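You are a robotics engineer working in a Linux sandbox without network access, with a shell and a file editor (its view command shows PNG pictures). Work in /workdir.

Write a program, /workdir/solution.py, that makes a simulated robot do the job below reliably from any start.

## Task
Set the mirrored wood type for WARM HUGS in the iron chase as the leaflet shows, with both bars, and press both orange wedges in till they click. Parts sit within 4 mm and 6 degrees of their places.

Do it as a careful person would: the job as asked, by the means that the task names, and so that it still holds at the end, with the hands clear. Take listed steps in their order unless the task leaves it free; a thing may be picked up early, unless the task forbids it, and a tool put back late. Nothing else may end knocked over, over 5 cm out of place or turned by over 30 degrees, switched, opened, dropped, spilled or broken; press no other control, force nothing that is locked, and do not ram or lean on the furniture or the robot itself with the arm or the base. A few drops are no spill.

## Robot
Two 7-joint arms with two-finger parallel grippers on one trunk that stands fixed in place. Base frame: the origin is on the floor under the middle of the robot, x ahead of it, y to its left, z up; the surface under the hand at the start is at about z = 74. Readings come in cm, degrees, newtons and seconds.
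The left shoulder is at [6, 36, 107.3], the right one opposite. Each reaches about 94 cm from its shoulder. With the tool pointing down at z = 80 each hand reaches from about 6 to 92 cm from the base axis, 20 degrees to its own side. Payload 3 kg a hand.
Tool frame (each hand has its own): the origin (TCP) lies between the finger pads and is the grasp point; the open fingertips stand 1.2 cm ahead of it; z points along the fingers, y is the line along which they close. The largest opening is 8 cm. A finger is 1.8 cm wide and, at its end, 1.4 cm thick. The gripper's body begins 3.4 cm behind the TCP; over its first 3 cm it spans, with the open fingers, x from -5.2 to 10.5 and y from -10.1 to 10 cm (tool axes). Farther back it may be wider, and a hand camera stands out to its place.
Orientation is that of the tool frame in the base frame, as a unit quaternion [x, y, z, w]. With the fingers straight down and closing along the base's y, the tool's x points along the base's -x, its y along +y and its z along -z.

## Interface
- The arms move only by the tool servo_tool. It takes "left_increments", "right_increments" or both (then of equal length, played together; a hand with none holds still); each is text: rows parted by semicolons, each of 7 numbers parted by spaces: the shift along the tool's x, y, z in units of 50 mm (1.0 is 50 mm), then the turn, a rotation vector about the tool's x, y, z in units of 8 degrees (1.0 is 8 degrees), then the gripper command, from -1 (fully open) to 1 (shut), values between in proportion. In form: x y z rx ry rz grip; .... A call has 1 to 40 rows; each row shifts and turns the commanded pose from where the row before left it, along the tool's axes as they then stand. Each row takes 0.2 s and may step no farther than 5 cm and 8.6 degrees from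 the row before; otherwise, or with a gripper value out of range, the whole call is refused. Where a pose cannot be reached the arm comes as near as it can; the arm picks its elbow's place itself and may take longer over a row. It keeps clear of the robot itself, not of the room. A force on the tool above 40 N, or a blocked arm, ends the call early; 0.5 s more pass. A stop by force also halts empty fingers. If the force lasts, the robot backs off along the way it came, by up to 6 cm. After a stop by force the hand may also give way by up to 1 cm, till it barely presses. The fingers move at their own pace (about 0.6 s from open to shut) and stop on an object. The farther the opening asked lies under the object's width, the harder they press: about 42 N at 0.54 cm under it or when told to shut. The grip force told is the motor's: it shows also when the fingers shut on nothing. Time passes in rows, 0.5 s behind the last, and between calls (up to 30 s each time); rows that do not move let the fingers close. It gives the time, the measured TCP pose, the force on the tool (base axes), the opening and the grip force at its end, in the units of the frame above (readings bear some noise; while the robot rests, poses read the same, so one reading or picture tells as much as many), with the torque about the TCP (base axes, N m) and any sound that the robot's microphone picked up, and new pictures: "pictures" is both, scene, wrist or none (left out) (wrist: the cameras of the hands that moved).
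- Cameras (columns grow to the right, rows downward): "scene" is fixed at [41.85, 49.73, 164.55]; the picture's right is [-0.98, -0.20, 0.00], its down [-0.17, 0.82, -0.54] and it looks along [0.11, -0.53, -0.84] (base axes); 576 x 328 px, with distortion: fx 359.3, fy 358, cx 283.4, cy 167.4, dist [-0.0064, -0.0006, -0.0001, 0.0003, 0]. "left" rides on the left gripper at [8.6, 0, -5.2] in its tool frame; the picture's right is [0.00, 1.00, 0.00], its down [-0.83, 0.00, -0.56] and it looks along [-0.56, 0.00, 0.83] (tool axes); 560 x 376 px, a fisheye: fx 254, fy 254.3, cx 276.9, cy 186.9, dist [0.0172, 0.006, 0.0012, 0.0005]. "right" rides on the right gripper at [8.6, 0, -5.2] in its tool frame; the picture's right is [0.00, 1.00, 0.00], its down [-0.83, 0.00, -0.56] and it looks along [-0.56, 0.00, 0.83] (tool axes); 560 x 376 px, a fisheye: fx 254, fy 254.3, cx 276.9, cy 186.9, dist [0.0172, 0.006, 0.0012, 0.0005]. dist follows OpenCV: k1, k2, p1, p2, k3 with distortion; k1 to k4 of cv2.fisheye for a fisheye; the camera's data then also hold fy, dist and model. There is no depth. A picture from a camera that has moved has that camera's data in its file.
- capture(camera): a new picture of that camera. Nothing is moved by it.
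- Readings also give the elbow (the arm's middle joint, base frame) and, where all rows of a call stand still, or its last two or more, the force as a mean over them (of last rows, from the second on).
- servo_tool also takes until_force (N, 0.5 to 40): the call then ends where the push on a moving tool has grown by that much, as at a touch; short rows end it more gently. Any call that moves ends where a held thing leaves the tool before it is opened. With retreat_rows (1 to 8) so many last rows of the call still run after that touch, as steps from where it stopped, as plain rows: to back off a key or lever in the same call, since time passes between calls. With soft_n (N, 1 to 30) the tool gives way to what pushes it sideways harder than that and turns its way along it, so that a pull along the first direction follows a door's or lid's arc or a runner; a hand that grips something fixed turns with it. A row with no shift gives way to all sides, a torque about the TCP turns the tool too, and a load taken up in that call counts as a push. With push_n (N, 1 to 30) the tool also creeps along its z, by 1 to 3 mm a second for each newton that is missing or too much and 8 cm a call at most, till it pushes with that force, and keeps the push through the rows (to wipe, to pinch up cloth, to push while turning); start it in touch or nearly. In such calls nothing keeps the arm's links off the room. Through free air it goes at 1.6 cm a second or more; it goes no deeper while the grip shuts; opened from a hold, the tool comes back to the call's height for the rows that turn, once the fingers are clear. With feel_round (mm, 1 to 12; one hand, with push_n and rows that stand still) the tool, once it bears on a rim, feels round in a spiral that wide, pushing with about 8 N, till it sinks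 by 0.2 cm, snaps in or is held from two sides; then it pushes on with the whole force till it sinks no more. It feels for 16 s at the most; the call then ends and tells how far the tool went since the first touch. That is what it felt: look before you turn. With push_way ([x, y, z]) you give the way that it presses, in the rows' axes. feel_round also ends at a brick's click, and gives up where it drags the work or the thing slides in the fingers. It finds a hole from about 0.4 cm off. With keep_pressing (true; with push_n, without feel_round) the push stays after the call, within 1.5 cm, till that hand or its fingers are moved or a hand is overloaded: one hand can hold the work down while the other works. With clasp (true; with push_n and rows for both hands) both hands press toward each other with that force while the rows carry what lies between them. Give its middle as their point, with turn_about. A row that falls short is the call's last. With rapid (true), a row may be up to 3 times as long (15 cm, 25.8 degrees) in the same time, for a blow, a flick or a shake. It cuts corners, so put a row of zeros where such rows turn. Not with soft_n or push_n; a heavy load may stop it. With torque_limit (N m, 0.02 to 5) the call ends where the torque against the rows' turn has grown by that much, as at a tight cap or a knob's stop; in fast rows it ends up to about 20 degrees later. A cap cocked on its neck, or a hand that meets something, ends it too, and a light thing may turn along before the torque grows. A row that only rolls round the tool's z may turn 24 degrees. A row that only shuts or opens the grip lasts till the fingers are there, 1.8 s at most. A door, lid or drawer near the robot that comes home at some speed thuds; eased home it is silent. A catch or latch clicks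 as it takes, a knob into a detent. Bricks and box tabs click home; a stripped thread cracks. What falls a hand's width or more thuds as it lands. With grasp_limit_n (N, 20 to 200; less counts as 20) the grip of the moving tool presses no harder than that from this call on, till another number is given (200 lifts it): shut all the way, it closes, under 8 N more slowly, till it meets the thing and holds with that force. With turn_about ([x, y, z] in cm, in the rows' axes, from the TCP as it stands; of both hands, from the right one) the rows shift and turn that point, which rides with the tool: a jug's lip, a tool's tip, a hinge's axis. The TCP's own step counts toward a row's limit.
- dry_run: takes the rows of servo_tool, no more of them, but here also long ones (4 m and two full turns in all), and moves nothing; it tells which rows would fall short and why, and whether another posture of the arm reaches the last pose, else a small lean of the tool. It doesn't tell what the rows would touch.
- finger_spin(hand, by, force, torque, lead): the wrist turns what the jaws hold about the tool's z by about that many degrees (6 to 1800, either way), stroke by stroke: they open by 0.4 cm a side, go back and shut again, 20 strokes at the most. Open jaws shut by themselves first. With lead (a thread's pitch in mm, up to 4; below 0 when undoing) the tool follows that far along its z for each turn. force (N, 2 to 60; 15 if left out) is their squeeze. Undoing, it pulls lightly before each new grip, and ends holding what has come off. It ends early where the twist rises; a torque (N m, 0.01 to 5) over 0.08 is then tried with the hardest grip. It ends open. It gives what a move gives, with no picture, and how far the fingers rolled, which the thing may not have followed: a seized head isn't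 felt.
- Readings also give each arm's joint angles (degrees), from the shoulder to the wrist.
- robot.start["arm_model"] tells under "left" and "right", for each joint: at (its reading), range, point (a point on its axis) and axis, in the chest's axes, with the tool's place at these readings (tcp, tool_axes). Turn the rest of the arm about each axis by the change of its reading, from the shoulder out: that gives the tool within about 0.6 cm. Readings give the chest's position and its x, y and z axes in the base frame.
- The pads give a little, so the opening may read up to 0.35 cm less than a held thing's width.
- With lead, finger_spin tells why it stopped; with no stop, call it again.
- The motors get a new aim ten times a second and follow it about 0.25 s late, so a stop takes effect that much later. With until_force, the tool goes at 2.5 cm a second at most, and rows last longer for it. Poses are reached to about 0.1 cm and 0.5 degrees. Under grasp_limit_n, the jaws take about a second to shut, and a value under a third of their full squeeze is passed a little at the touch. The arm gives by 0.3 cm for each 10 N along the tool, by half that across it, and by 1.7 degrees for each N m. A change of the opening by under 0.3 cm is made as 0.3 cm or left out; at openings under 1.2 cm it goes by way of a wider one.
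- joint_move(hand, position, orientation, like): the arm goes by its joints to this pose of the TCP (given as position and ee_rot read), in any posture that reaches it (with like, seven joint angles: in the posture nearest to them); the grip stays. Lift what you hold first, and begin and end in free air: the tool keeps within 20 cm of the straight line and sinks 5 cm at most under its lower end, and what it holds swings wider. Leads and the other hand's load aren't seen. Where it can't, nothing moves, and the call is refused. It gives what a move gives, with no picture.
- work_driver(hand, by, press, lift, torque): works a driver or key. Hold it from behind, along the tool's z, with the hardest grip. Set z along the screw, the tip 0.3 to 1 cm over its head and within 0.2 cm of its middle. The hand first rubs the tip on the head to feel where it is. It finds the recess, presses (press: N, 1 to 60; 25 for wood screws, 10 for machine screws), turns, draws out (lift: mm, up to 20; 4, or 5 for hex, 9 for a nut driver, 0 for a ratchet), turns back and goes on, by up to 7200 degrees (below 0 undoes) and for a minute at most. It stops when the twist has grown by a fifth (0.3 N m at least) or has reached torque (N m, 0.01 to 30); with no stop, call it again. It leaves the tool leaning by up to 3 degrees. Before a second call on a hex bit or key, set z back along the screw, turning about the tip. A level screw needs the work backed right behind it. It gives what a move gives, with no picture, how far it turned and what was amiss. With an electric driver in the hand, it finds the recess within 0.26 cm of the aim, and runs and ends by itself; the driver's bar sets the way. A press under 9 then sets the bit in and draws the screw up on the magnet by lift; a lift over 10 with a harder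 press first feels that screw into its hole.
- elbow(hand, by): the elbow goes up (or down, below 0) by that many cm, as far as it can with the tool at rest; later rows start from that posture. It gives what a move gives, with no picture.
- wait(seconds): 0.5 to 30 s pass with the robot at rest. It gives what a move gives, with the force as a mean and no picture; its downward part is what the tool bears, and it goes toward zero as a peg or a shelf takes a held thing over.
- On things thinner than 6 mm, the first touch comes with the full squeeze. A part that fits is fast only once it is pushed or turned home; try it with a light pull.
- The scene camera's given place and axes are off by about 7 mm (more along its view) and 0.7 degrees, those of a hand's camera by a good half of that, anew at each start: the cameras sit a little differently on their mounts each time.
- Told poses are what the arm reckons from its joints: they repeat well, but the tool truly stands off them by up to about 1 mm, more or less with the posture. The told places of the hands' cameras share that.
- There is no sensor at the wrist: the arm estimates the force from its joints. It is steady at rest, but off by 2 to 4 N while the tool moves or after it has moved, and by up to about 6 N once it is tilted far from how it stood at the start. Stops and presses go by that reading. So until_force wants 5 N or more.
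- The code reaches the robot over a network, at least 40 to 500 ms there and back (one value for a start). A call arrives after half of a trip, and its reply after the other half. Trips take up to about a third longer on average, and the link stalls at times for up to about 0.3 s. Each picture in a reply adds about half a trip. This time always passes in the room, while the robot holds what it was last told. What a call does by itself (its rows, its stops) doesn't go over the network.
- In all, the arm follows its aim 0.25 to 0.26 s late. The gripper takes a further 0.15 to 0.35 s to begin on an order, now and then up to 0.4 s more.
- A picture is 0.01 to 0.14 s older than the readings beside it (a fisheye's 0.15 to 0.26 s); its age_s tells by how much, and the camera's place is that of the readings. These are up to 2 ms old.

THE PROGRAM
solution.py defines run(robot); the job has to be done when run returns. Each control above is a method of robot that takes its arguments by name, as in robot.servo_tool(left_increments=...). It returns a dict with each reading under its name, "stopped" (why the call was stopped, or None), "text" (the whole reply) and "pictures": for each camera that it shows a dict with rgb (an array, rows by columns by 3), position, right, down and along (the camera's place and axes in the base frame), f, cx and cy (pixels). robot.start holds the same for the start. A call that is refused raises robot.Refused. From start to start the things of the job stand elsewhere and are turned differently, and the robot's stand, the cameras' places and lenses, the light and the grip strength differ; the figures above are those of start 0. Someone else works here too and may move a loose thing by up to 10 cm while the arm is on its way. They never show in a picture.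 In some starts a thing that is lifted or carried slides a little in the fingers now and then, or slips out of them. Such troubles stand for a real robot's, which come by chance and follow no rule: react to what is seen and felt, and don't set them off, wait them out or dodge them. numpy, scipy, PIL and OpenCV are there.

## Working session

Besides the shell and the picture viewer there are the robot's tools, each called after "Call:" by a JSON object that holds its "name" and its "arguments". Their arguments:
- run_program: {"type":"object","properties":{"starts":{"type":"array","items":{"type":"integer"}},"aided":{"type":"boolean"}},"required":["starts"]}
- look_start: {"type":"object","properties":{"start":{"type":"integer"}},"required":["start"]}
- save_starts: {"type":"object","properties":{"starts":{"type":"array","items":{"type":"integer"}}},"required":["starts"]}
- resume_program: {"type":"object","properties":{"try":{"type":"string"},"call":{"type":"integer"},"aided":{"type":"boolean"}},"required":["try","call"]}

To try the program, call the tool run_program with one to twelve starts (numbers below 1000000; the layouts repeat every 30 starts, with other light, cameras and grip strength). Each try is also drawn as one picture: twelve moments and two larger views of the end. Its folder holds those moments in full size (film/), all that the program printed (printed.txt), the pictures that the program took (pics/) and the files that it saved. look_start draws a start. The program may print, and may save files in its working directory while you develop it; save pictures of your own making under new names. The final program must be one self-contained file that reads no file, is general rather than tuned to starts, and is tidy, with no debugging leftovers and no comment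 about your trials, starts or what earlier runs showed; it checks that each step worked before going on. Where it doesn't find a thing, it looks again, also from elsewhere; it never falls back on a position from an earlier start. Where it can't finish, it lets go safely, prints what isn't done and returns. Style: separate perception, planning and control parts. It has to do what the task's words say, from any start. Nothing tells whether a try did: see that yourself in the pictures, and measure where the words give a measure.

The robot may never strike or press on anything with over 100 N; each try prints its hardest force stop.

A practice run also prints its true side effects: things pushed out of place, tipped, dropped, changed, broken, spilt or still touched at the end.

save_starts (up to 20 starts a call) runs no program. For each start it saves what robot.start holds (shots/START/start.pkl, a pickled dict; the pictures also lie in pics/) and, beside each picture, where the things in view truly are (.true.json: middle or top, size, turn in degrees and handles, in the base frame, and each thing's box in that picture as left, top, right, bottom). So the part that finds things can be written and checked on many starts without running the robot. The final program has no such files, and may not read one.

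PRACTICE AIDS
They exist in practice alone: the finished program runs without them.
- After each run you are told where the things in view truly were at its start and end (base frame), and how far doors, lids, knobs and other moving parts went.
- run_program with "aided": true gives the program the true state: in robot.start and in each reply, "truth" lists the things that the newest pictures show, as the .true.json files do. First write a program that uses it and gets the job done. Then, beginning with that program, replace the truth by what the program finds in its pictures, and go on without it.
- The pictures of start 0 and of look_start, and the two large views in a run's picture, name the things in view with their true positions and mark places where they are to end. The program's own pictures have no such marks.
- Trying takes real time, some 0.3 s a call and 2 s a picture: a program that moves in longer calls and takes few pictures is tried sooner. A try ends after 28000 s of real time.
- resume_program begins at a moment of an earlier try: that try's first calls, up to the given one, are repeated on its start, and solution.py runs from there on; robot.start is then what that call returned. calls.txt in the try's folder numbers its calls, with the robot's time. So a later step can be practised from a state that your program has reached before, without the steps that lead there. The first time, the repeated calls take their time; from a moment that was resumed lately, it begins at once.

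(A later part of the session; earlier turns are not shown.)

Call:
{"name": "run_program", "arguments": {"starts": [72,73,74,75,76,77,78,79,80,81,82,83], "aided": true}}

```text
start 72: the program ran to its end; ended at 1055 s after 674 calls; force stops 0; side effects: none; picture: runs/022_start72/film.png
truly, at the start (base frame, cm): letter w block middle [66.1, 1.7, 75.8], turned 59.0 degrees; letter a block middle [63.5, 17.5, 75.8], turned -179.0 degrees; letter r block middle [33.5, -20.4, 75.8], turned -28.0 degrees; letter m block middle [50.1, 25.5, 75.8], turned 152.0 degrees; heart block middle [67.3, 22.7, 75.8], turned 166.0 degrees; brown reglet bar middle [41.7, 14.4, 75.4], turned -88.0 degrees; fir block middle [41.8, -29.3, 75.8], turned 38.0 degrees; letter h block middle [53.3, 16.7, 75.8], turned 127.0 degrees; letter u block middle [69.4, -24.9, 75.5], turned 153.0 degrees; letter g block middle [66.7, -8.6, 75.8], turned 106.0 degrees; letter s block middle [65.7, -19.1, 75.8], turned 124.0 degrees; snowflake block middle [67.8, 38.0, 75.8], turned 5.0 degrees; blue foot stick middle [47.7, -18.0, 75.4], turned 5.0 degrees; orange quoin wedge middle [32.7, 16.3, 75.1], turned 50.0 degrees; orange quoin wedge middle [49.4, -26.0, 75.3], turned -110.0 degrees; iron chase middle [55.3, 3.0, 75.4], turned -90.0 degrees
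truly, at the end (base frame, cm): letter w block middle [59.3, -2.6, 76.2], turned -90.0 degrees; letter a block middle [59.3, 1.0, 76.2], turned -90.0 degrees; letter r block middle [59.3, 3.8, 76.2], turned -90.0 degrees; letter m block middle [59.3, 6.9, 76.2], turned -90.0 degrees; heart block middle [59.3, 9.8, 76.2], turned -90.0 degrees; brown reglet bar middle [56.9, 3.2, 75.8], turned -90.0 degrees; fir block middle [54.5, -3.5, 76.2], turned -90.0 degrees; letter h block middle [54.5, -1.0, 76.2], turned -90.0 degrees; letter u block middle [54.5, 1.7, 76.2], turned -90.0 degrees; letter g block middle [54.5, 4.3, 76.2], turned -90.0 degrees; letter s block middle [54.5, 6.7, 76.2], turned -90.0 degrees; snowflake block middle [54.5, 9.3, 76.2], turned -90.0 degrees; blue foot stick middle [52.1, 3.1, 75.8], turned 90.0 degrees; orange quoin wedge middle [50.7, 7.3, 76.0], turned 89.0 degrees; orange quoin wedge middle [50.6, -1.1, 76.0], turned 90.0 degrees
reglet: stopped in row 3 (left hand): the held thing left the tool; the commanded pose is now the measured one
reglet: stopped in row 4 (left hand): the held thing left the tool; the commanded pose is now the measured one
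snowflake: stopped in row 3 (left hand): the held thing left the tool; the commanded pose is now the measured one
U: stopped in row 8 (right hand): the held thing left the tool; the commanded pose is now the measured one
The form is set and locked.

start 73: the program ran to its end; ended at 934 s after 546 calls; force stops 0; side effects: none; picture: runs/022_start73/film.png
truly, at the start (base frame, cm): letter w block middle [67.2, -16.8, 75.8], turned -55.0 degrees; letter a block middle [71.1, 18.2, 75.8], turned 53.0 degrees; letter r block middle [59.4, -14.4, 75.8], turned 2.0 degrees; letter m block middle [45.5, 23.2, 75.8], turned -179.0 degrees; heart block middle [76.7, 24.2, 75.8], turned -177.0 degrees; brown reglet bar middle [60.9, 24.4, 75.4], turned 0.0 degrees; fir block middle [44.8, -18.1, 75.8], turned 93.0 degrees; letter h block middle [57.6, 32.2, 75.8], turned 85.0 degrees; letter u block middle [77.2, 1.9, 75.8], turned -10.0 degrees; letter g block middle [75.5, 10.9, 75.8], turned 100.0 degrees; letter s block middle [77.3, -25.9, 75.8], turned 25.0 degrees; snowflake block middle [62.6, 38.5, 75.8], turned -103.0 degrees; blue foot stick middle [49.0, 1.1, 75.4], turned -23.0 degrees; orange quoin wedge middle [61.6, 15.5, 75.3], turned 159.0 degrees; orange quoin wedge middle [43.5, -6.9, 75.3], turned 138.0 degrees; green project board middle [60.8, 3.0, 74.3], turned -90.0 degrees
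truly, at the end (base frame, cm): letter w block middle [69.2, -2.7, 76.2], turned -90.0 degrees; letter a block middle [69.2, 0.9, 76.2], turned -90.0 degrees; letter r block middle [69.2, 3.7, 76.2], turned -90.0 degrees; letter m block middle [69.2, 6.8, 76.2], turned -90.0 degrees; heart block middle [69.2, 9.7, 76.2], turned -90.0 degrees; brown reglet bar middle [66.8, 3.0, 75.8], turned -90.0 degrees; fir block middle [64.4, -3.6, 76.2], turned -90.0 degrees; letter h block middle [64.4, -1.1, 76.2], turned -90.0 degrees; letter u block middle [64.4, 1.6, 76.2], turned -90.0 degrees; letter g block middle [64.4, 4.2, 76.2], turned -90.0 degrees; letter s block middle [64.4, 6.6, 76.2], turned -90.0 degrees; snowflake block middle [64.4, 9.2, 76.2], turned -90.0 degrees; blue foot stick middle [62.0, 3.0, 75.8], turned -90.0 degrees; orange quoin wedge middle [60.5, 7.2, 76.0], turned 88.0 degrees; orange quoin wedge middle [60.5, -1.2, 76.0], turned 90.0 degrees
The form is set and locked.

start 74: the program ran to its end; ended at 1267 s after 664 calls; force stops 0; side effects: none; picture: runs/022_start74/film.png
truly, at the start (base frame, cm): letter w block middle [66.2, -5.9, 75.8], turned -163.0 degrees; letter a block middle [69.5, 34.9, 75.5], turned -77.0 degrees; letter r block middle [55.8, -28.7, 75.6], turned 54.0 degrees; letter m block middle [32.3, 23.7, 75.6], turned -170.0 degrees; heart block middle [65.4, 6.8, 75.8], turned -29.0 degrees; brown reglet bar middle [45.9, 11.0, 75.4], turned 94.0 degrees; fir block middle [48.9, -22.6, 75.8], turned -163.0 degrees; letter h block middle [64.1, 43.9, 75.8], turned 7.0 degrees; letter u block middle [59.6, -22.6, 75.8], turned 32.0 degrees; letter g block middle [58.9, 38.2, 75.8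], turned 126.0 degrees; letter s block middle [59.3, -13.2, 75.8], turned -88.0 degrees; snowflake block middle [48.3, -5.9, 75.8], turned -111.0 degrees; blue foot stick middle [36.0, -4.4, 75.4], turned -74.0 degrees; orange quoin wedge middle [44.6, 42.9, 75.3], turned -151.0 degrees; orange quoin wedge middle [65.3, -26.7, 75.3], turned 31.0 degrees; iron chase middle [55.3, 8.0, 75.4], turned -90.0 degrees
truly, at the end (base frame, cm): letter w block middle [59.2, 2.4, 76.2], turned -90.0 degrees; letter a block middle [59.2, 6.0, 76.2], turned -90.0 degrees; letter r block middle [59.2, 8.8, 76.2], turned -90.0 degrees; letter m block middle [59.2, 11.9, 76.2], turned -90.0 degrees; heart block middle [59.2, 14.8, 76.2], turned -90.0 degrees; brown reglet bar middle [56.8, 8.0, 75.8], turned -90.0 degrees; fir block middle [54.4, 1.4, 76.2], turned -90.0 degrees; letter h block middle [54.4, 3.9, 76.2], turned -90.0 degrees; letter u block middle [54.4, 6.6, 76.2], turned -90.0 degrees; letter g block middle [54.4, 9.2, 76.2], turned -90.0 degrees; letter s block middle [54.4, 11.6, 76.2], turned -90.0 degrees; snowflake block middle [54.4, 14.3, 76.2], turned -90.0 degrees; blue foot stick middle [52.0, 8.0, 75.8], turned -90.0 degrees; orange quoin wedge middle [50.5, 12.3, 76.0], turned 89.0 degrees; orange quoin wedge middle [50.5, 3.9, 76.0], turned 90.0 degrees; green project board middle [50.8, 8.0, 74.3], turned -90.0 degrees
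G: stopped in row 5 (left hand): the held thing left the tool; the commanded pose is now the measured one
fir: stopped in row 5 (right hand): the held thing left the tool; the commanded pose is now the measured one
fir: the fir is not at its place yet
The form is set and locked.

start 75: the program ran to its end; ended at 843 s after 503 calls; force stops 0; side effects: none; picture: runs/022_start75/film.png
truly, at the start (base frame, cm): letter w block middle [59.2, -8.2, 75.8], turned -104.0 degrees; letter a block middle [62.6, 40.9, 75.8], turned -138.0 degrees; letter r block middle [54.0, -24.2, 75.8], turned 42.0 degrees; letter m block middle [43.0, 10.6, 75.8], turned -35.0 degrees; heart block middle [66.3, 1.1, 75.8], turned 33.0 degrees; brown reglet bar middle [36.3, 22.1, 75.4], turned 49.0 degrees; fir block middle [48.6, -9.5, 75.8], turned 13.0 degrees; letter h block middle [48.0, 30.2, 75.8], turned -178.0 degrees; letter u block middle [66.6, 18.2, 75.8], turned -42.0 degrees; letter g block middle [64.7, 32.2, 75.8], turned -94.0 degrees; letter s block middle [77.2, -24.5, 75.2], turned 127.0 degrees; snowflake block middle [35.9, -1.2, 75.8], turned 162.0 degrees; blue foot stick middle [42.8, -20.7, 75.4], turned -128.0 degrees; orange quoin wedge middle [44.7, 38.7, 75.3], turned 8.0 degrees; orange quoin wedge middle [33.8, -8.0, 75.3], turned 139.0 degrees; green project board middle [50.8, 8.0, 74.3], turned -90.0 degrees
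truly, at the end (base frame, cm): letter w block middle [59.2, 2.4, 76.2], turned -90.0 degrees; letter a block middle [59.2, 6.0, 76.2], turned -90.0 degrees; letter r block middle [59.2, 8.8, 76.2], turned -90.0 degrees; letter m block middle [59.2, 11.9, 76.2], turned -90.0 degrees; heart block middle [59.2, 14.8, 76.2], turned -90.0 degrees; brown reglet bar middle [56.8, 8.1, 75.8], turned 90.0 degrees; fir block middle [54.4, 1.4, 76.2], turned -90.0 degrees; letter h block middle [54.4, 3.9, 76.2], turned -90.0 degrees; letter u block middle [54.4, 6.6, 76.2], turned -90.0 degrees; letter g block middle [54.4, 9.2, 76.2], turned -90.0 degrees; letter s block middle [54.4, 11.6, 76.2], turned -90.0 degrees; snowflake block middle [54.4, 14.3, 76.2], turned -90.0 degrees; blue foot stick middle [52.0, 8.0, 75.8], turned -90.0 degrees; orange quoin wedge middle [50.5, 12.3, 76.0], turned 90.0 degrees; orange quoin wedge middle [50.5, 3.9, 76.0], turned 90.0 degrees; green project board middle [50.8, 8.0, 74.3], turned -90.0 degrees
The form is set and locked.

start 76: the program ran to its end; ended at 1022 s after 579 calls; force stops 0; side effects: none; picture: runs/022_start76/film.png
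truly, at the start (base frame, cm): letter w block middle [60.4, -23.5, 75.8], turned -172.0 degrees; letter a block middle [71.8, 27.5, 75.2], turned -27.0 degrees; letter r block middle [47.6, -34.2, 75.8], turned -107.0 degrees; letter m block middle [33.2, 23.6, 75.8], turned 151.0 degrees; heart block middle [61.1, 4.7, 75.8], turned -65.0 degrees; brown reglet bar middle [30.7, 6.1, 75.4], turned -99.0 degrees; fir block middle [31.7, -14.1, 75.8], turned 28.0 degrees; letter h block middle [43.4, 32.4, 75.8], turned -41.0 degrees; letter u block middle [53.0, -16.2, 75.8], turned -180.0 degrees; letter g block middle [55.3, 10.5, 75.8], turned 84.0 degrees; letter s block middle [64.9, -28.2, 75.5], turned 90.0 degrees; snowflake block middle [47.6, 16.9, 75.8], turned 94.0 degrees; blue foot stick middle [35.8, -13.5, 75.4], turned -88.0 degrees; orange quoin wedge middle [45.5, 22.3, 75.3], turned -60.0 degrees; orange quoin wedge middle [43.2, -18.4, 75.3], turned 24.0 degrees; iron chase middle [50.3, -2.0, 75.4], turned -90.0 degrees
truly, at the end (base frame, cm): letter w block middle [54.5, -7.6, 76.2], turned -89.0 degrees; letter a block middle [54.5, -4.0, 76.2], turned -89.0 degrees; letter r block middle [54.4, -1.2, 76.2], turned -89.0 degrees; letter m block middle [54.4, 1.9, 76.2], turned -89.0 degrees; heart block middle [54.4, 4.8, 76.2], turned -89.0 degrees; brown reglet bar middle [52.0, -2.0, 75.8], turned -89.0 degrees; fir block middle [49.7, -8.6, 76.2], turned -89.0 degrees; letter h block middle [49.7, -6.1, 76.2], turned -89.0 degrees; letter u block middle [49.7, -3.4, 76.2], turned -89.0 degrees; letter g block middle [49.6, -0.8, 76.2], turned -89.0 degrees; letter s block middle [49.6, 1.6, 76.2], turned -89.0 degrees; snowflake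 block middle [49.6, 4.2, 76.2], turned -89.0 degrees; blue foot stick middle [47.2, -2.0, 75.8], turned -89.0 degrees; orange quoin wedge middle [45.7, 2.2, 76.0], turned 91.0 degrees; orange quoin wedge middle [45.9, -6.2, 76.0], turned 91.0 degrees
The form is set and locked.

start 77: the program ran to its end; ended at 888 s after 525 calls; force stops 0; side effects: none; picture: runs/022_start77/film.png
truly, at the start (base frame, cm): letter w block middle [81.7, -20.6, 75.2], turned 94.0 degrees; letter a block middle [65.6, 30.4, 75.8], turned 145.0 degrees; letter r block middle [47.6, -33.4, 75.7], turned -124.0 degrees; letter m block middle [41.4, 32.9, 75.8], turned 24.0 degrees; heart block middle [66.5, -4.1, 75.8], turned -142.0 degrees; brown reglet bar middle [39.2, 11.0, 75.4], turned -169.0 degrees; fir block middle [54.1, -30.3, 75.8], turned 30.0 degrees; letter h block middle [36.3, 22.6, 75.8], turned -73.0 degrees; letter u block middle [66.6, 2.8, 75.8], turned -12.0 degrees; letter g block middle [65.6, 15.0, 75.8], turned 21.0 degrees; letter s block middle [60.1, -26.5, 75.8], turned -176.0 degrees; snowflake block middle [45.4, 20.0, 75.8], turned -49.0 degrees; blue foot stick middle [40.4, -20.7, 75.4], turned -1.0 degrees; orange quoin wedge middle [35.4, 27.6, 75.3], turned 134.0 degrees; orange quoin wedge middle [34.0, 3.5, 75.3], turned 84.0 degrees; letterpress leaflet middle [82.6, 7.8, 87.3], turned -87.0 degrees
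truly, at the end (base frame, cm): letter w block middle [59.2, -2.6, 76.2], turned -90.0 degrees; letter a block middle [59.2, 0.9, 76.2], turned -90.0 degrees; letter r block middle [59.2, 3.7, 76.2], turned -90.0 degrees; letter m block middle [59.2, 6.8, 76.2], turned -90.0 degrees; heart block middle [59.2, 9.7, 76.2], turned -90.0 degrees; brown reglet bar middle [56.8, 3.1, 75.8], turned -90.0 degrees; fir block middle [54.4, -3.6, 76.2], turned -90.0 degrees; letter h block middle [54.4, -1.1, 76.2], turned -90.0 degrees; letter u block middle [54.4, 1.6, 76.2], turned -90.0 degrees; letter g block middle [54.4, 4.2, 76.2], turned -90.0 degrees; letter s block middle [54.4, 6.6, 76.2], turned -90.0 degrees; snowflake block middle [54.3, 9.2, 76.2], turned -90.0 degrees; blue foot stick middle [52.0, 3.0, 75.8], turned 90.0 degrees; orange quoin wedge middle [50.5, 7.2, 76.0], turned 91.0 degrees; orange quoin wedge middle [50.5, -1.2, 76.0], turned 90.0 degrees
The form is set and locked.

start 78: the program ran to its end; ended at 881 s after 506 calls; force stops 0; side effects: none; picture: runs/022_start78/film.png
truly, at the start (base frame, cm): letter w block middle [76.9, -15.5, 75.2], turned 146.0 degrees; letter a block middle [60.5, 36.3, 75.8], turned -129.0 degrees; letter r block middle [36.2, -0.5, 75.8], turned -118.0 degrees; letter m block middle [49.9, 28.4, 75.8], turned -44.0 degrees; heart block middle [69.6, 36.5, 75.5], turned -31.0 degrees; brown reglet bar middle [42.8, 17.4, 75.4], turned 79.0 degrees; fir block middle [53.0, -10.5, 75.8], turned 177.0 degrees; letter h block middle [47.1, 38.2, 75.8], turned -102.0 degrees; letter u block middle [60.2, -10.0, 75.8], turned -61.0 degrees; letter g block middle [63.2, 24.1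, 75.8], turned 164.0 degrees; letter s block middle [65.1, -25.6, 75.8], turned -52.0 degrees; snowflake block middle [35.0, 31.5, 75.8], turned -122.0 degrees; blue foot stick middle [40.8, -3.5, 75.4], turned -88.0 degrees; orange quoin wedge middle [37.1, 17.0, 75.3], turned -146.0 degrees; orange quoin wedge middle [47.3, -20.1, 75.3], turned -92.0 degrees; letterpress leaflet middle [84.1, 14.2, 87.3], turned -93.0 degrees
truly, at the end (base frame, cm): letter w block middle [59.2, 2.4, 76.2], turned -90.0 degrees; letter a block middle [59.2, 6.0, 76.2], turned -90.0 degrees; letter r block middle [59.2, 8.8, 76.2], turned -90.0 degrees; letter m block middle [59.2, 11.9, 76.2], turned -90.0 degrees; heart block middle [59.2, 14.8, 76.2], turned -90.0 degrees; brown reglet bar middle [56.8, 8.1, 75.8], turned 90.0 degrees; fir block middle [54.4, 1.4, 76.2], turned -90.0 degrees; letter h block middle [54.4, 3.9, 76.2], turned -90.0 degrees; letter u block middle [54.4, 6.6, 76.2], turned -90.0 degrees; letter g block middle [54.4, 9.2, 76.2], turned -90.0 degrees; letter s block middle [54.4, 11.6, 76.2], turned -90.0 degrees; snowflake block middle [54.4, 14.3, 76.2], turned -90.0 degrees; blue foot stick middle [52.0, 8.1, 75.8], turned -90.0 degrees; orange quoin wedge middle [50.5, 12.3, 76.0], turned 91.0 degrees; orange quoin wedge middle [50.5, 3.9, 76.0], turned 90.0 degrees; green project board middle [50.8, 8.0, 74.3], turned -90.0 degrees
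The form is set and locked.

start 79: the program ran to its end; ended at 824 s after 515 calls; force stops 0; side effects: none; picture: runs/022_start79/film.png
truly, at the start (base frame, cm): letter w block middle [73.1, -19.3, 75.8], turned -62.0 degrees; letter a block middle [67.9, 34.8, 75.8], turned -78.0 degrees; letter r block middle [61.7, -31.1, 75.8], turned 34.0 degrees; letter m block middle [58.5, 24.4, 75.8], turned 53.0 degrees; heart block middle [76.9, 3.7, 75.8], turned 156.0 degrees; brown reglet bar middle [48.1, 15.3, 75.4], turned 112.0 degrees; fir block middle [46.6, -13.8, 75.8], turned 62.0 degrees; letter h block middle [47.6, 32.4, 75.8], turned -171.0 degrees; letter u block middle [87.4, -22.5, 75.2], turned 140.0 degrees; letter g block middle [72.6, 21.5, 75.8], turned 36.0 degrees; letter s block middle [74.7, -13.8, 75.8], turned -96.0 degrees; snowflake block middle [61.0, 18.3, 75.8], turned -161.0 degrees; blue foot stick middle [48.9, -4.2, 75.4], turned 50.0 degrees; orange quoin wedge middle [57.8, 30.4, 75.3], turned -55.0 degrees; orange quoin wedge middle [55.2, -26.1, 75.3], turned 90.0 degrees; green project board middle [60.8, 3.0, 74.3], turned -90.0 degrees
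truly, at the end (base frame, cm): letter w block middle [69.2, -2.6, 76.2], turned -90.0 degrees; letter a block middle [69.2, 1.0, 76.2], turned -90.0 degrees; letter r block middle [69.2, 3.8, 76.2], turned -90.0 degrees; letter m block middle [69.2, 6.9, 76.2], turned -90.0 degrees; heart block middle [69.2, 9.8, 76.2], turned -90.0 degrees; brown reglet bar middle [66.8, 3.1, 75.8], turned 90.0 degrees; fir block middle [64.4, -3.6, 76.2], turned -90.0 degrees; letter h block middle [64.4, -1.1, 76.2], turned -90.0 degrees; letter u block middle [64.4, 1.6, 76.2], turned -90.0 degrees; letter g block middle [64.4, 4.2, 76.2], turned -90.0 degrees; letter s block middle [64.4, 6.6, 76.2], turned -90.0 degrees; snowflake block middle [64.3, 9.3, 76.2], turned -90.0 degrees; blue foot stick middle [62.0, 3.1, 75.8], turned 90.0 degrees; orange quoin wedge middle [60.5, 7.3, 76.0], turned 90.0 degrees; orange quoin wedge middle [60.5, -1.1, 76.0], turned 90.0 degrees
The form is set and locked.

start 80: the program ran to its end; ended at 985 s after 558 calls; force stops 0; side effects: none; picture: runs/022_start80/film.png
truly, at the start (base frame, cm): letter w block middle [67.8, -22.1, 75.8], turned 49.0 degrees; letter a block middle [58.9, 37.6, 75.8], turned -17.0 degrees; letter r block middle [52.1, 24.7, 75.8], turned 129.0 degrees; letter m block middle [46.8, 34.9, 75.8], turned 85.0 degrees; heart block middle [62.1, -4.6, 75.8], turned -41.0 degrees; brown reglet bar middle [34.8, 27.5, 75.4], turned 56.0 degrees; fir block middle [43.9, -22.1, 75.8], turned 101.0 degrees; letter h block middle [39.9, 39.5, 75.8], turned 165.0 degrees; letter u block middle [70.2, -16.4, 75.5], turned 71.0 degrees; letter g block middle [68.9, 33.1, 75.6],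 turned 3.0 degrees; letter s block middle [56.2, -16.0, 75.8], turned -13.0 degrees; snowflake block middle [46.1, 26.7, 75.8], turned -44.0 degrees; blue foot stick middle [39.3, -8.0, 75.4], turned -23.0 degrees; orange quoin wedge middle [44.5, 6.0, 75.3], turned -73.0 degrees; orange quoin wedge middle [34.9, 11.7, 75.3], turned -6.0 degrees; iron chase middle [55.3, 8.0, 75.4], turned -90.0 degrees
truly, at the end (base frame, cm): letter w block middle [59.2, 2.5, 76.2], turned -90.0 degrees; letter a block middle [59.2, 6.0, 76.2], turned -90.0 degrees; letter r block middle [59.2, 8.8, 76.2], turned -90.0 degrees; letter m block middle [59.2, 11.9, 76.2], turned -90.0 degrees; heart block middle [59.2, 14.8, 76.2], turned -90.0 degrees; brown reglet bar middle [56.8, 8.0, 75.8], turned 90.0 degrees; fir block middle [54.4, 1.4, 76.2], turned -90.0 degrees; letter h block middle [54.4, 3.9, 76.2], turned -90.0 degrees; letter u block middle [54.4, 6.6, 76.2], turned -90.0 degrees; letter g block middle [54.4, 9.2, 76.2], turned -90.0 degrees; letter s block middle [54.4, 11.6, 76.2], turned -90.0 degrees; snowflake block middle [54.4, 14.3, 76.2], turned -90.0 degrees; blue foot stick middle [52.0, 8.1, 75.8], turned -90.0 degrees; orange quoin wedge middle [50.5, 3.9, 76.0], turned 90.0 degrees; orange quoin wedge middle [50.5, 12.3, 76.0], turned 90.0 degrees; green project board middle [50.8, 8.0, 74.3], turned -90.0 degrees
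The form is set and locked.

start 81: the program ran to its end; ended at 886 s after 499 calls; force stops 0; side effects: none; picture: runs/022_start81/film.png
truly, at the start (base frame, cm): letter w block middle [66.3, -15.0, 75.8], turned -7.0 degrees; letter a block middle [65.9, 31.1, 75.8], turned -8.0 degrees; letter r block middle [58.9, -22.9, 75.8], turned -16.0 degrees; letter m block middle [43.9, 15.4, 75.8], turned -107.0 degrees; heart block middle [70.3, 14.7, 75.8], turned -46.0 degrees; brown reglet bar middle [46.9, 3.2, 75.4], turned 81.0 degrees; fir block middle [37.5, -8.8, 75.6], turned -42.0 degrees; letter h block middle [40.4, 4.7, 75.8], turned 20.0 degrees; letter u block middle [74.5, -30.3, 75.5], turned -159.0 degrees; letter g block middle [72.7, 27.4, 75.8], turned -110.0 degrees; letter s block middle [61.6, -34.7, 75.8], turned -49.0 degrees; snowflake block middle [56.4, 33.6, 75.8], turned -34.0 degrees; blue foot stick middle [44.7, -19.3, 75.4], turned 96.0 degrees; orange quoin wedge middle [43.6, 29.3, 75.3], turned 126.0 degrees; orange quoin wedge middle [69.3, -38.8, 75.0], turned -20.0 degrees; iron chase middle [60.3, -2.0, 75.4], turned -90.0 degrees
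truly, at the end (base frame, cm): letter w block middle [64.2, -7.6, 76.2], turned -90.0 degrees; letter a block middle [64.2, -4.0, 76.2], turned -90.0 degrees; letter r block middle [64.2, -1.2, 76.2], turned -90.0 degrees; letter m block middle [64.2, 1.9, 76.2], turned -90.0 degrees; heart block middle [64.2, 4.8, 76.2], turned -90.0 degrees; brown reglet bar middle [61.8, -1.8, 75.8], turned 90.0 degrees; fir block middle [59.4, -8.5, 76.2], turned -90.0 degrees; letter h block middle [59.4, -6.0, 76.2], turned -90.0 degrees; letter u block middle [59.4, -3.3, 76.2], turned -90.0 degrees; letter g block middle [59.4, -0.7, 76.2], turned -90.0 degrees; letter s block middle [59.4, 1.7, 76.2], turned -90.0 degrees; snowflake block middle [59.4, 4.3, 76.2], turned -90.0 degrees; blue foot stick middle [57.0, -1.9, 75.8], turned 90.0 degrees; orange quoin wedge middle [55.5, 2.3, 76.0], turned 90.0 degrees; orange quoin wedge middle [55.5, -6.1, 76.0], turned 90.0 degrees
The form is set and locked.

start 82: the program ran to its end; ended at 1207 s after 580 calls; force stops 0; side effects: none; picture: runs/022_start82/film.png
truly, at the start (base frame, cm): letter w block middle [78.0, -24.7, 75.8], turned -91.0 degrees; letter a block middle [84.4, 35.2, 75.5], turned -93.0 degrees; letter r block middle [61.4, -23.6, 75.8], turned 9.0 degrees; letter m block middle [59.3, 33.4, 75.8], turned -77.0 degrees; heart block middle [78.3, 40.8, 75.8], turned -33.0 degrees; brown reglet bar middle [54.5, 13.9, 75.4], turned 95.0 degrees; fir block middle [66.3, -5.8, 75.8], turned 106.0 degrees; letter h block middle [61.2, 42.9, 75.8], turned -180.0 degrees; letter u block middle [87.2, -22.5, 75.2], turned 154.0 degrees; letter g block middle [77.2, 26.7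, 75.8], turned -104.0 degrees; letter s block middle [74.7, -8.2, 75.8], turned 95.0 degrees; snowflake block middle [49.6, 18.1, 75.8], turned -141.0 degrees; blue foot stick middle [50.8, -15.4, 75.4], turned -84.0 degrees; orange quoin wedge middle [66.0, 45.2, 75.0], turned 151.0 degrees; orange quoin wedge middle [55.6, -15.3, 75.3], turned -130.0 degrees; green project board middle [65.8, 8.0, 74.3], turned -90.0 degrees
truly, at the end (base frame, cm): letter w block middle [74.2, 2.3, 76.2], turned -90.0 degrees; letter a block middle [74.2, 6.0, 76.2], turned -90.0 degrees; letter r block middle [74.2, 8.8, 76.2], turned -90.0 degrees; letter m block middle [74.2, 11.9, 76.2], turned -90.0 degrees; heart block middle [74.2, 14.8, 76.2], turned -90.0 degrees; brown reglet bar middle [71.8, 8.1, 75.8], turned 90.0 degrees; fir block middle [69.4, 1.4, 76.2], turned -90.0 degrees; letter h block middle [69.4, 3.9, 76.2], turned -90.0 degrees; letter u block middle [69.4, 6.6, 76.2], turned -90.0 degrees; letter g block middle [69.4, 9.2, 76.2], turned -90.0 degrees; letter s block middle [69.4, 11.6, 76.2], turned -90.0 degrees; snowflake block middle [69.4, 14.2, 76.2], turned -90.0 degrees; blue foot stick middle [67.0, 8.0, 75.8], turned -90.0 degrees; orange quoin wedge middle [65.5, 12.2, 76.0], turned 89.0 degrees; orange quoin wedge middle [65.6, 3.8, 76.0], turned 90.0 degrees
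The form is set and locked.

start 83: the program ran to its end; ended at 884 s after 526 calls; force stops 0; side effects: none; picture: runs/022_start83/film.png
truly, at the start (base frame, cm): letter w block middle [71.7, -11.8, 75.8], turned 19.0 degrees; letter a block middle [69.4, 40.8, 75.8], turned 177.0 degrees; letter r block middle [53.0, -13.8, 75.8], turned -32.0 degrees; letter m block middle [51.7, 36.4, 75.8], turned -157.0 degrees; heart block middle [70.2, 27.4, 75.8], turned -34.0 degrees; brown reglet bar middle [41.5, 41.3, 75.4], turned 128.0 degrees; fir block middle [37.0, 8.7, 75.5], turned 132.0 degrees; letter h block middle [56.3, 48.8, 75.8], turned 61.0 degrees; letter u block middle [62.7, -11.7, 75.8], turned 120.0 degrees; letter g block middle [65.1, 33.4, 75.8], turned -158.0 degrees; letter s block middle [61.8, -20.5, 75.8], turned 24.0 degrees; snowflake block middle [60.2, -4.9, 75.8], turned -133.0 degrees; blue foot stick middle [46.1, -5.4, 75.4], turned -2.0 degrees; orange quoin wedge middle [41.4, 18.5, 75.3], turned -100.0 degrees; orange quoin wedge middle [40.6, -8.9, 75.3], turned -176.0 degrees; green project board middle [55.8, 13.0, 74.3], turned -90.0 degrees
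truly, at the end (base frame, cm): letter w block middle [64.3, 7.5, 76.2], turned -90.0 degrees; letter a block middle [64.3, 11.0, 76.2], turned -90.0 degrees; letter r block middle [64.2, 13.8, 76.2], turned -90.0 degrees; letter m block middle [64.2, 16.9, 76.2], turned -90.0 degrees; heart block middle [64.2, 19.8, 76.2], turned -90.0 degrees; brown reglet bar middle [61.8, 13.2, 75.8], turned 90.0 degrees; fir block middle [59.5, 6.4, 76.2], turned -90.0 degrees; letter h block middle [59.5, 8.9, 76.2], turned -90.0 degrees; letter u block middle [59.4, 11.6, 76.2], turned -90.0 degrees; letter g block middle [59.4, 14.2, 76.2], turned -90.0 degrees; letter s block middle [59.4, 16.6, 76.2], turned -90.0 degrees; snowflake block middle [59.4, 19.3, 76.2], turned -90.0 degrees; blue foot stick middle [57.0, 13.1, 75.8], turned -90.0 degrees; orange quoin wedge middle [55.6, 17.3, 76.0], turned 90.0 degrees; orange quoin wedge middle [55.6, 8.9, 76.0], turned 91.0 degrees; green project board middle [55.8, 13.0, 74.3], turned -90.0 degrees
A: stopped in row 13 (left hand): the held thing left the tool; the commanded pose is now the measured one
W: the part has slipped
The form is set and locked.
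```

```bash
cd /workdir && python dev/sum.py '022*'; grep -n "fir" runs/022_start74/log.txt | cut -c1-180; grep -n -B8 -A6 "SETBACK W" runs/022_start83/log.txt | cut -c1-200; grep -h "PICK" runs/022_start82/log.txt | cut -c1-120
```

```text
start72 E42 J80 F20 heart~ heart M~ M R A W reglet !314drop reglet@ !325drop reglet@ reglet snow !428drop snow S G 2 U !550drop U~ U^ U H fir~ fir stick 2 leftw~ leftw~ leftw~ leftw~ leftw^ leftw rightw~ rightw~ rightw^ rightw P19 P13
start73 E47 J64 F19 heart~ heart M R A W reglet snow S~ S G~ G U~ U H fir~ fir 2 stick leftw~ leftw^ leftw 2 rightw~ rightw^ rightw P20 P11
start74 E40 J117 F16 heart ? ? ? M R~ R A~ A W reglet~ reglet snow S G~ G !647drop G U~ U H fir !811drop fir !848<at its place yet> 2 stick 2 leftw~ leftw^ leftw 2 rightw~ rightw~ rightw~ rightw~ rightw^ rightw P17 P14
start75 E41 J85 F15 heart M R~ R A W 2 reglet snow S G~ G U H fir 2 stick leftw~ leftw^ leftw 2 rightw~ rightw^ rightw P12 P17
start76 E46 J151 F20 heart~ heart M~ M R A~ A 2 W 2 reglet snow~ snow S G~ G U H fir stick leftw~ leftw^ leftw rightw~ rightw~ rightw^ rightw P15 P21
start77 E40 J82 F18 heart M R A~ A W~ W 2 reglet snow S G U H fir~ fir 2 stick 2 leftw~ leftw~ leftw^ leftw 2 rightw^ rightw P16 P18
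start78 E40 J90 F20 heart M R A W~ W reglet snow~ snow S G U H fir stick leftw~ leftw^ leftw rightw~ rightw^ rightw P21 P18
start79 E45 J56 F17 heart~ heart M R~ R A W reglet snow S G U~ U H fir~ fir 2 stick leftw~ leftw^ leftw rightw^ rightw P18 P13
start80 E45 J97 F14 heart M R~ R A W~ W 2 reglet snow S G~ G U~ U H~ H fir 2 stick 2 leftw~ leftw^ leftw rightw~ rightw^ rightw P15 P15
start81 E41 J77 F21 heart~ heart M R A W reglet snow S G U H fir stick leftw~ leftw^ leftw 2 rightw~ 2 rightw^ rightw P21 P19
start82 E48 J51 F19 heart M ? R~ R A~ A W~ W reglet snow S~ S~ S G U~ U H fir stick 2 leftw~ leftw^ leftw rightw~ rightw^ rightw P18 P21
start83 E48 J80 F17 heart M R A !219drop A W !266drop W 2 reglet snow~ snow S G U H fir 2 stick leftw~ leftw^ leftw 2 rightw~ rightw~ rightw^ rightw P18 P15
92: 123.9 BENCH [50.75  8.25 74.3 ] [35.  72.   0.6] [55.3   8.04 75.  ] [('foot stick', 0.99), ('snowflake', 0.84), ('right wedge', 0.88), ('U', 0.88), ('R', 0.87), ('S', 0.9), ('
530: 801.8 SIGHT fir 1.01 15.87 [ 48.97 -22.58  75.65] -163.27 0.01 vs truth [ 0.07  0.02 -0.05] yaw -0.3 tilt 0/0 [1.01]
531: 801.8 PICK fir right set [ 48.97 -22.58  77.25] ([ 0.   -0.01  0.  ] 16.73) 0.44
537: 811.5 SETBACK fir stopped in row 5 (right hand): the held thing left the tool; the commanded pose is now the measured one
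543: 819.3 SIGHT fir 1.02 17.25 [ 50.18 -16.91  75.64] -142.71 0.01 vs truth [ 0.08 -0.01 -0.06] yaw 0.3 tilt 0/0 [1.02]
544: 819.3 PICK fir right set [ 50.18 -16.91  77.24] ([ 0.   -0.01  0.  ] 37.29) 0.40
552: 831.1 HOLD fir 0.88 [-0.02 -0.03 -0.02] [-0.09  1.02  0.08] vs truth [-0.    0.11  0.05] yaw 0.0 tilt 1/0
566: 848.5 SET fir 0.94 [-0.04 -0.25  0.1 ] [-6.97  0.3   0.59] vs truth [-0.   -0.13  0.06] yaw 0.7 tilt 7/0
567: 848.5 SETBACK fir the fir is not at its place yet
575: 862.7 SIGHT fir 0.95 14.61 [54.17  1.35 76.06] -90.67 0.00 vs truth [-0.13 -0.05 -0.04] yaw -0.7 tilt 0/0 [0.95]
625: 922.5 SET fir 0.95 [-0.03 -0.16  0.01] [-0.11 -0.21 -0.32] vs truth [-0.06 -0.07 -0.05] yaw -0.3 tilt 0/0
812:1198.9 SET fir 0.95 [-0.03 -0.16  0.01] [-0.08 -0.21 -0.64] vs truth [-0.09 -0.06 -0.04] yaw -0.5 tilt 0/0
862:1258.6 SET fir 0.95 [-0.04 -0.16  0.  ] [-0.08 -0.24 -0.4 ] vs truth [-0.08 -0.07 -0.04] yaw -0.4 tilt 0/0
206- 258.4    . r [ 71.77 -11.85  82.04] [-0.   -0.03  0.01] 0.3 F [ 0.7 -2.   0. ] w 8.00 J 8/46/14 E -29/123    
207- 258.4 view 39 right
208- 258.4 SIGHT W 0.97 15.46 [ 71.75 -11.72  75.64] 18.10 0.02 vs truth [ 0.05  0.08 -0.06] yaw -0.9 tilt 0/0 [0.97]
209- 258.4 PICK W right set [ 71.75 -11.72  77.09] ([ 0.01 -0.02  0.  ] -161.90) 4.08
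210- 261.5    . r [ 71.75 -11.72  79.29] [ 0.   -0.07 -0.02] 0.2 F [0.6 0.3 0. ] w 5.40 J 3/50/19 E -31/121    
211- 263.4    . r [ 71.75 -11.72  77.09] [ 0.   -0.05  0.  ] 0.2 F [ 1.3 -0.7  0.7] w 5.40 J 4/52/19 E -31/120 8   
212- 265.1    . r [ 71.75 -11.72  77.09] [-0.01 -0.04  0.01] 0.2 F [ 1.3 -0.6  0.8] w 3.51 J 4/52/19 E -31/120    
213- 266.4    . r [ 71.75 -11.72  80.99] [ 0.02 -0.06 -0.06] 0.2 F [ 0.9 -0.5 -2.4] w 2.79 J 3/48/20 E -31/122    
214: 266.4 SETBACK W the part has slipped
215- 267.5    . r [ 71.75 -11.72  80.99] [ 0.03 -0.04 -0.05] 0.2 F [ 0.9 -0.5 -2.3] w 4.52 J 3/48/20 E -31/122    
216- 268.7    . r [ 71.75 -11.72  82.99] [-0.03 -0.03 -0.05] 0.1 F [ 0.8 -1.1 -1. ] w 4.52 J 2/46/21 E -31/123    
217- 272.2    . r [ 71.78 -11.74  82.14] [ 0.02  0.01 -0.02] 0.1 F [ 0.9 -1.3  0.9] w 8.00 J 12/45/9 E -28/123    
218- 273.1    . r [ 71.79 -11.74  82.14] [ 0.01  0.   -0.03] 0.1 F [ 0.8 -1.2  0.7] w 8.00 J 12/45/9 E -28/123    
219- 273.1 view 40 right
220- 273.1 SIGHT W 1.00 15.31 [ 71.42 -11.92  75.64] 27.43 0.02 vs truth [ 0.02  0.08 -0.06] yaw -0.6 tilt 0/0 [1.0]
 155.0 PICK heart left set [78.37 40.82 77.12] ([ 0. -0.  0.] -33.47) 0.19
 189.2 PICK M left set [59.34 33.41 77.11] ([-0.01 -0.01  0.  ] -77.29) 0.03
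 261.2 PICK R right move [ 67.87 -19.65  77.01] ([-0.  0.  0.] 99.00) 50.00
 295.8 PICK R left set [ 65.88 -11.77  77.11] ([-0.01 -0.    0.  ] -60.46) 5.01
 331.2 PICK A left move [84.15 35.25 76.74] ([ -1.8 -16.1   0. ] -3.06) 56.10
 361.1 PICK A left set [77.8  32.17 77.11] ([-0.01  0.01  0.  ] -119.92) 1.09
 402.0 PICK W right move [ 78.04 -24.66  77.01] ([ 0.   -0.01  0.  ] -0.77) 50.27
 436.9 PICK W left set [61.8  -9.82 77.11] ([-0.02 -0.01  0.  ] -59.40) 3.79
 474.3 PICK reglet left set [54.58 13.83 76.86] ([ 0.02  0.01 -0.  ] -84.81) 0.01
 528.8 PICK snowflake left set [49.67 18.12 77.26] ([-0.01 -0.    0.  ] -140.97) 0.10
 569.5 PICK S right move [74.75 -8.15 77.01] ([ 0.   -0.01  0.  ] 4.39) 50.89
 602.2 PICK S left move [59.84  4.25 77.01] ([ 0.01 -0.02  0.  ] -30.11) 50.00
 629.6 PICK S left set [59.72  6.43 77.26] ([-0.   -0.01  0.  ] 30.00) 0.24
 664.0 PICK G left set [77.24 26.73 77.26] ([-0.  0.  0.] -103.50) 0.03
 705.3 PICK U right move [ 86.61 -22.29  76.24] ([-13.5  -26.79   0.  ] 153.26) 56.93
 734.5 PICK U right set [ 77.89 -15.84  77.26] ([-0.01 -0.01  0.  ] -29.39) 4.68
 776.4 PICK H left set [61.3  42.96 77.26] ([ 0. -0.  0.] -179.77) 3.37
 822.5 PICK fir right set [66.33 -5.78 77.25] ([-0.01 -0.    0.  ] -74.32) 4.83
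 866.6 PICK foot stick right set [ 50.81 -15.25  76.86] ([-0.01 -0.    0.  ] 95.56) 3.03
 938.7 PICK left wedge left move [65.89 45.33 76.01] ([-2.56 -6.5   0.  ] 62.43) 50.00
 969.5 PICK left wedge left tip [64.8  38.31 76.24] ([-0.33 49.99  0.  ] 0.37) 1.89
 997.2 PICK left wedge left set [63.68 32.31 77.17] ([-0.   -0.01  0.  ] 0.00) 0.00
1033.2 PICK right wedge right move [ 55.62 -15.28  76.32] ([ 0. -0.  0.] 139.54) 50.00
1061.0 PICK right wedge right tip [56.8  -9.7  76.24] ([-0.6  49.99  0.  ] 0.69) 0.45
1096.0 PICK right wedge left set [57.88 -3.73 77.17] ([ 0. -0.  0.] 0.08) 0.75
```

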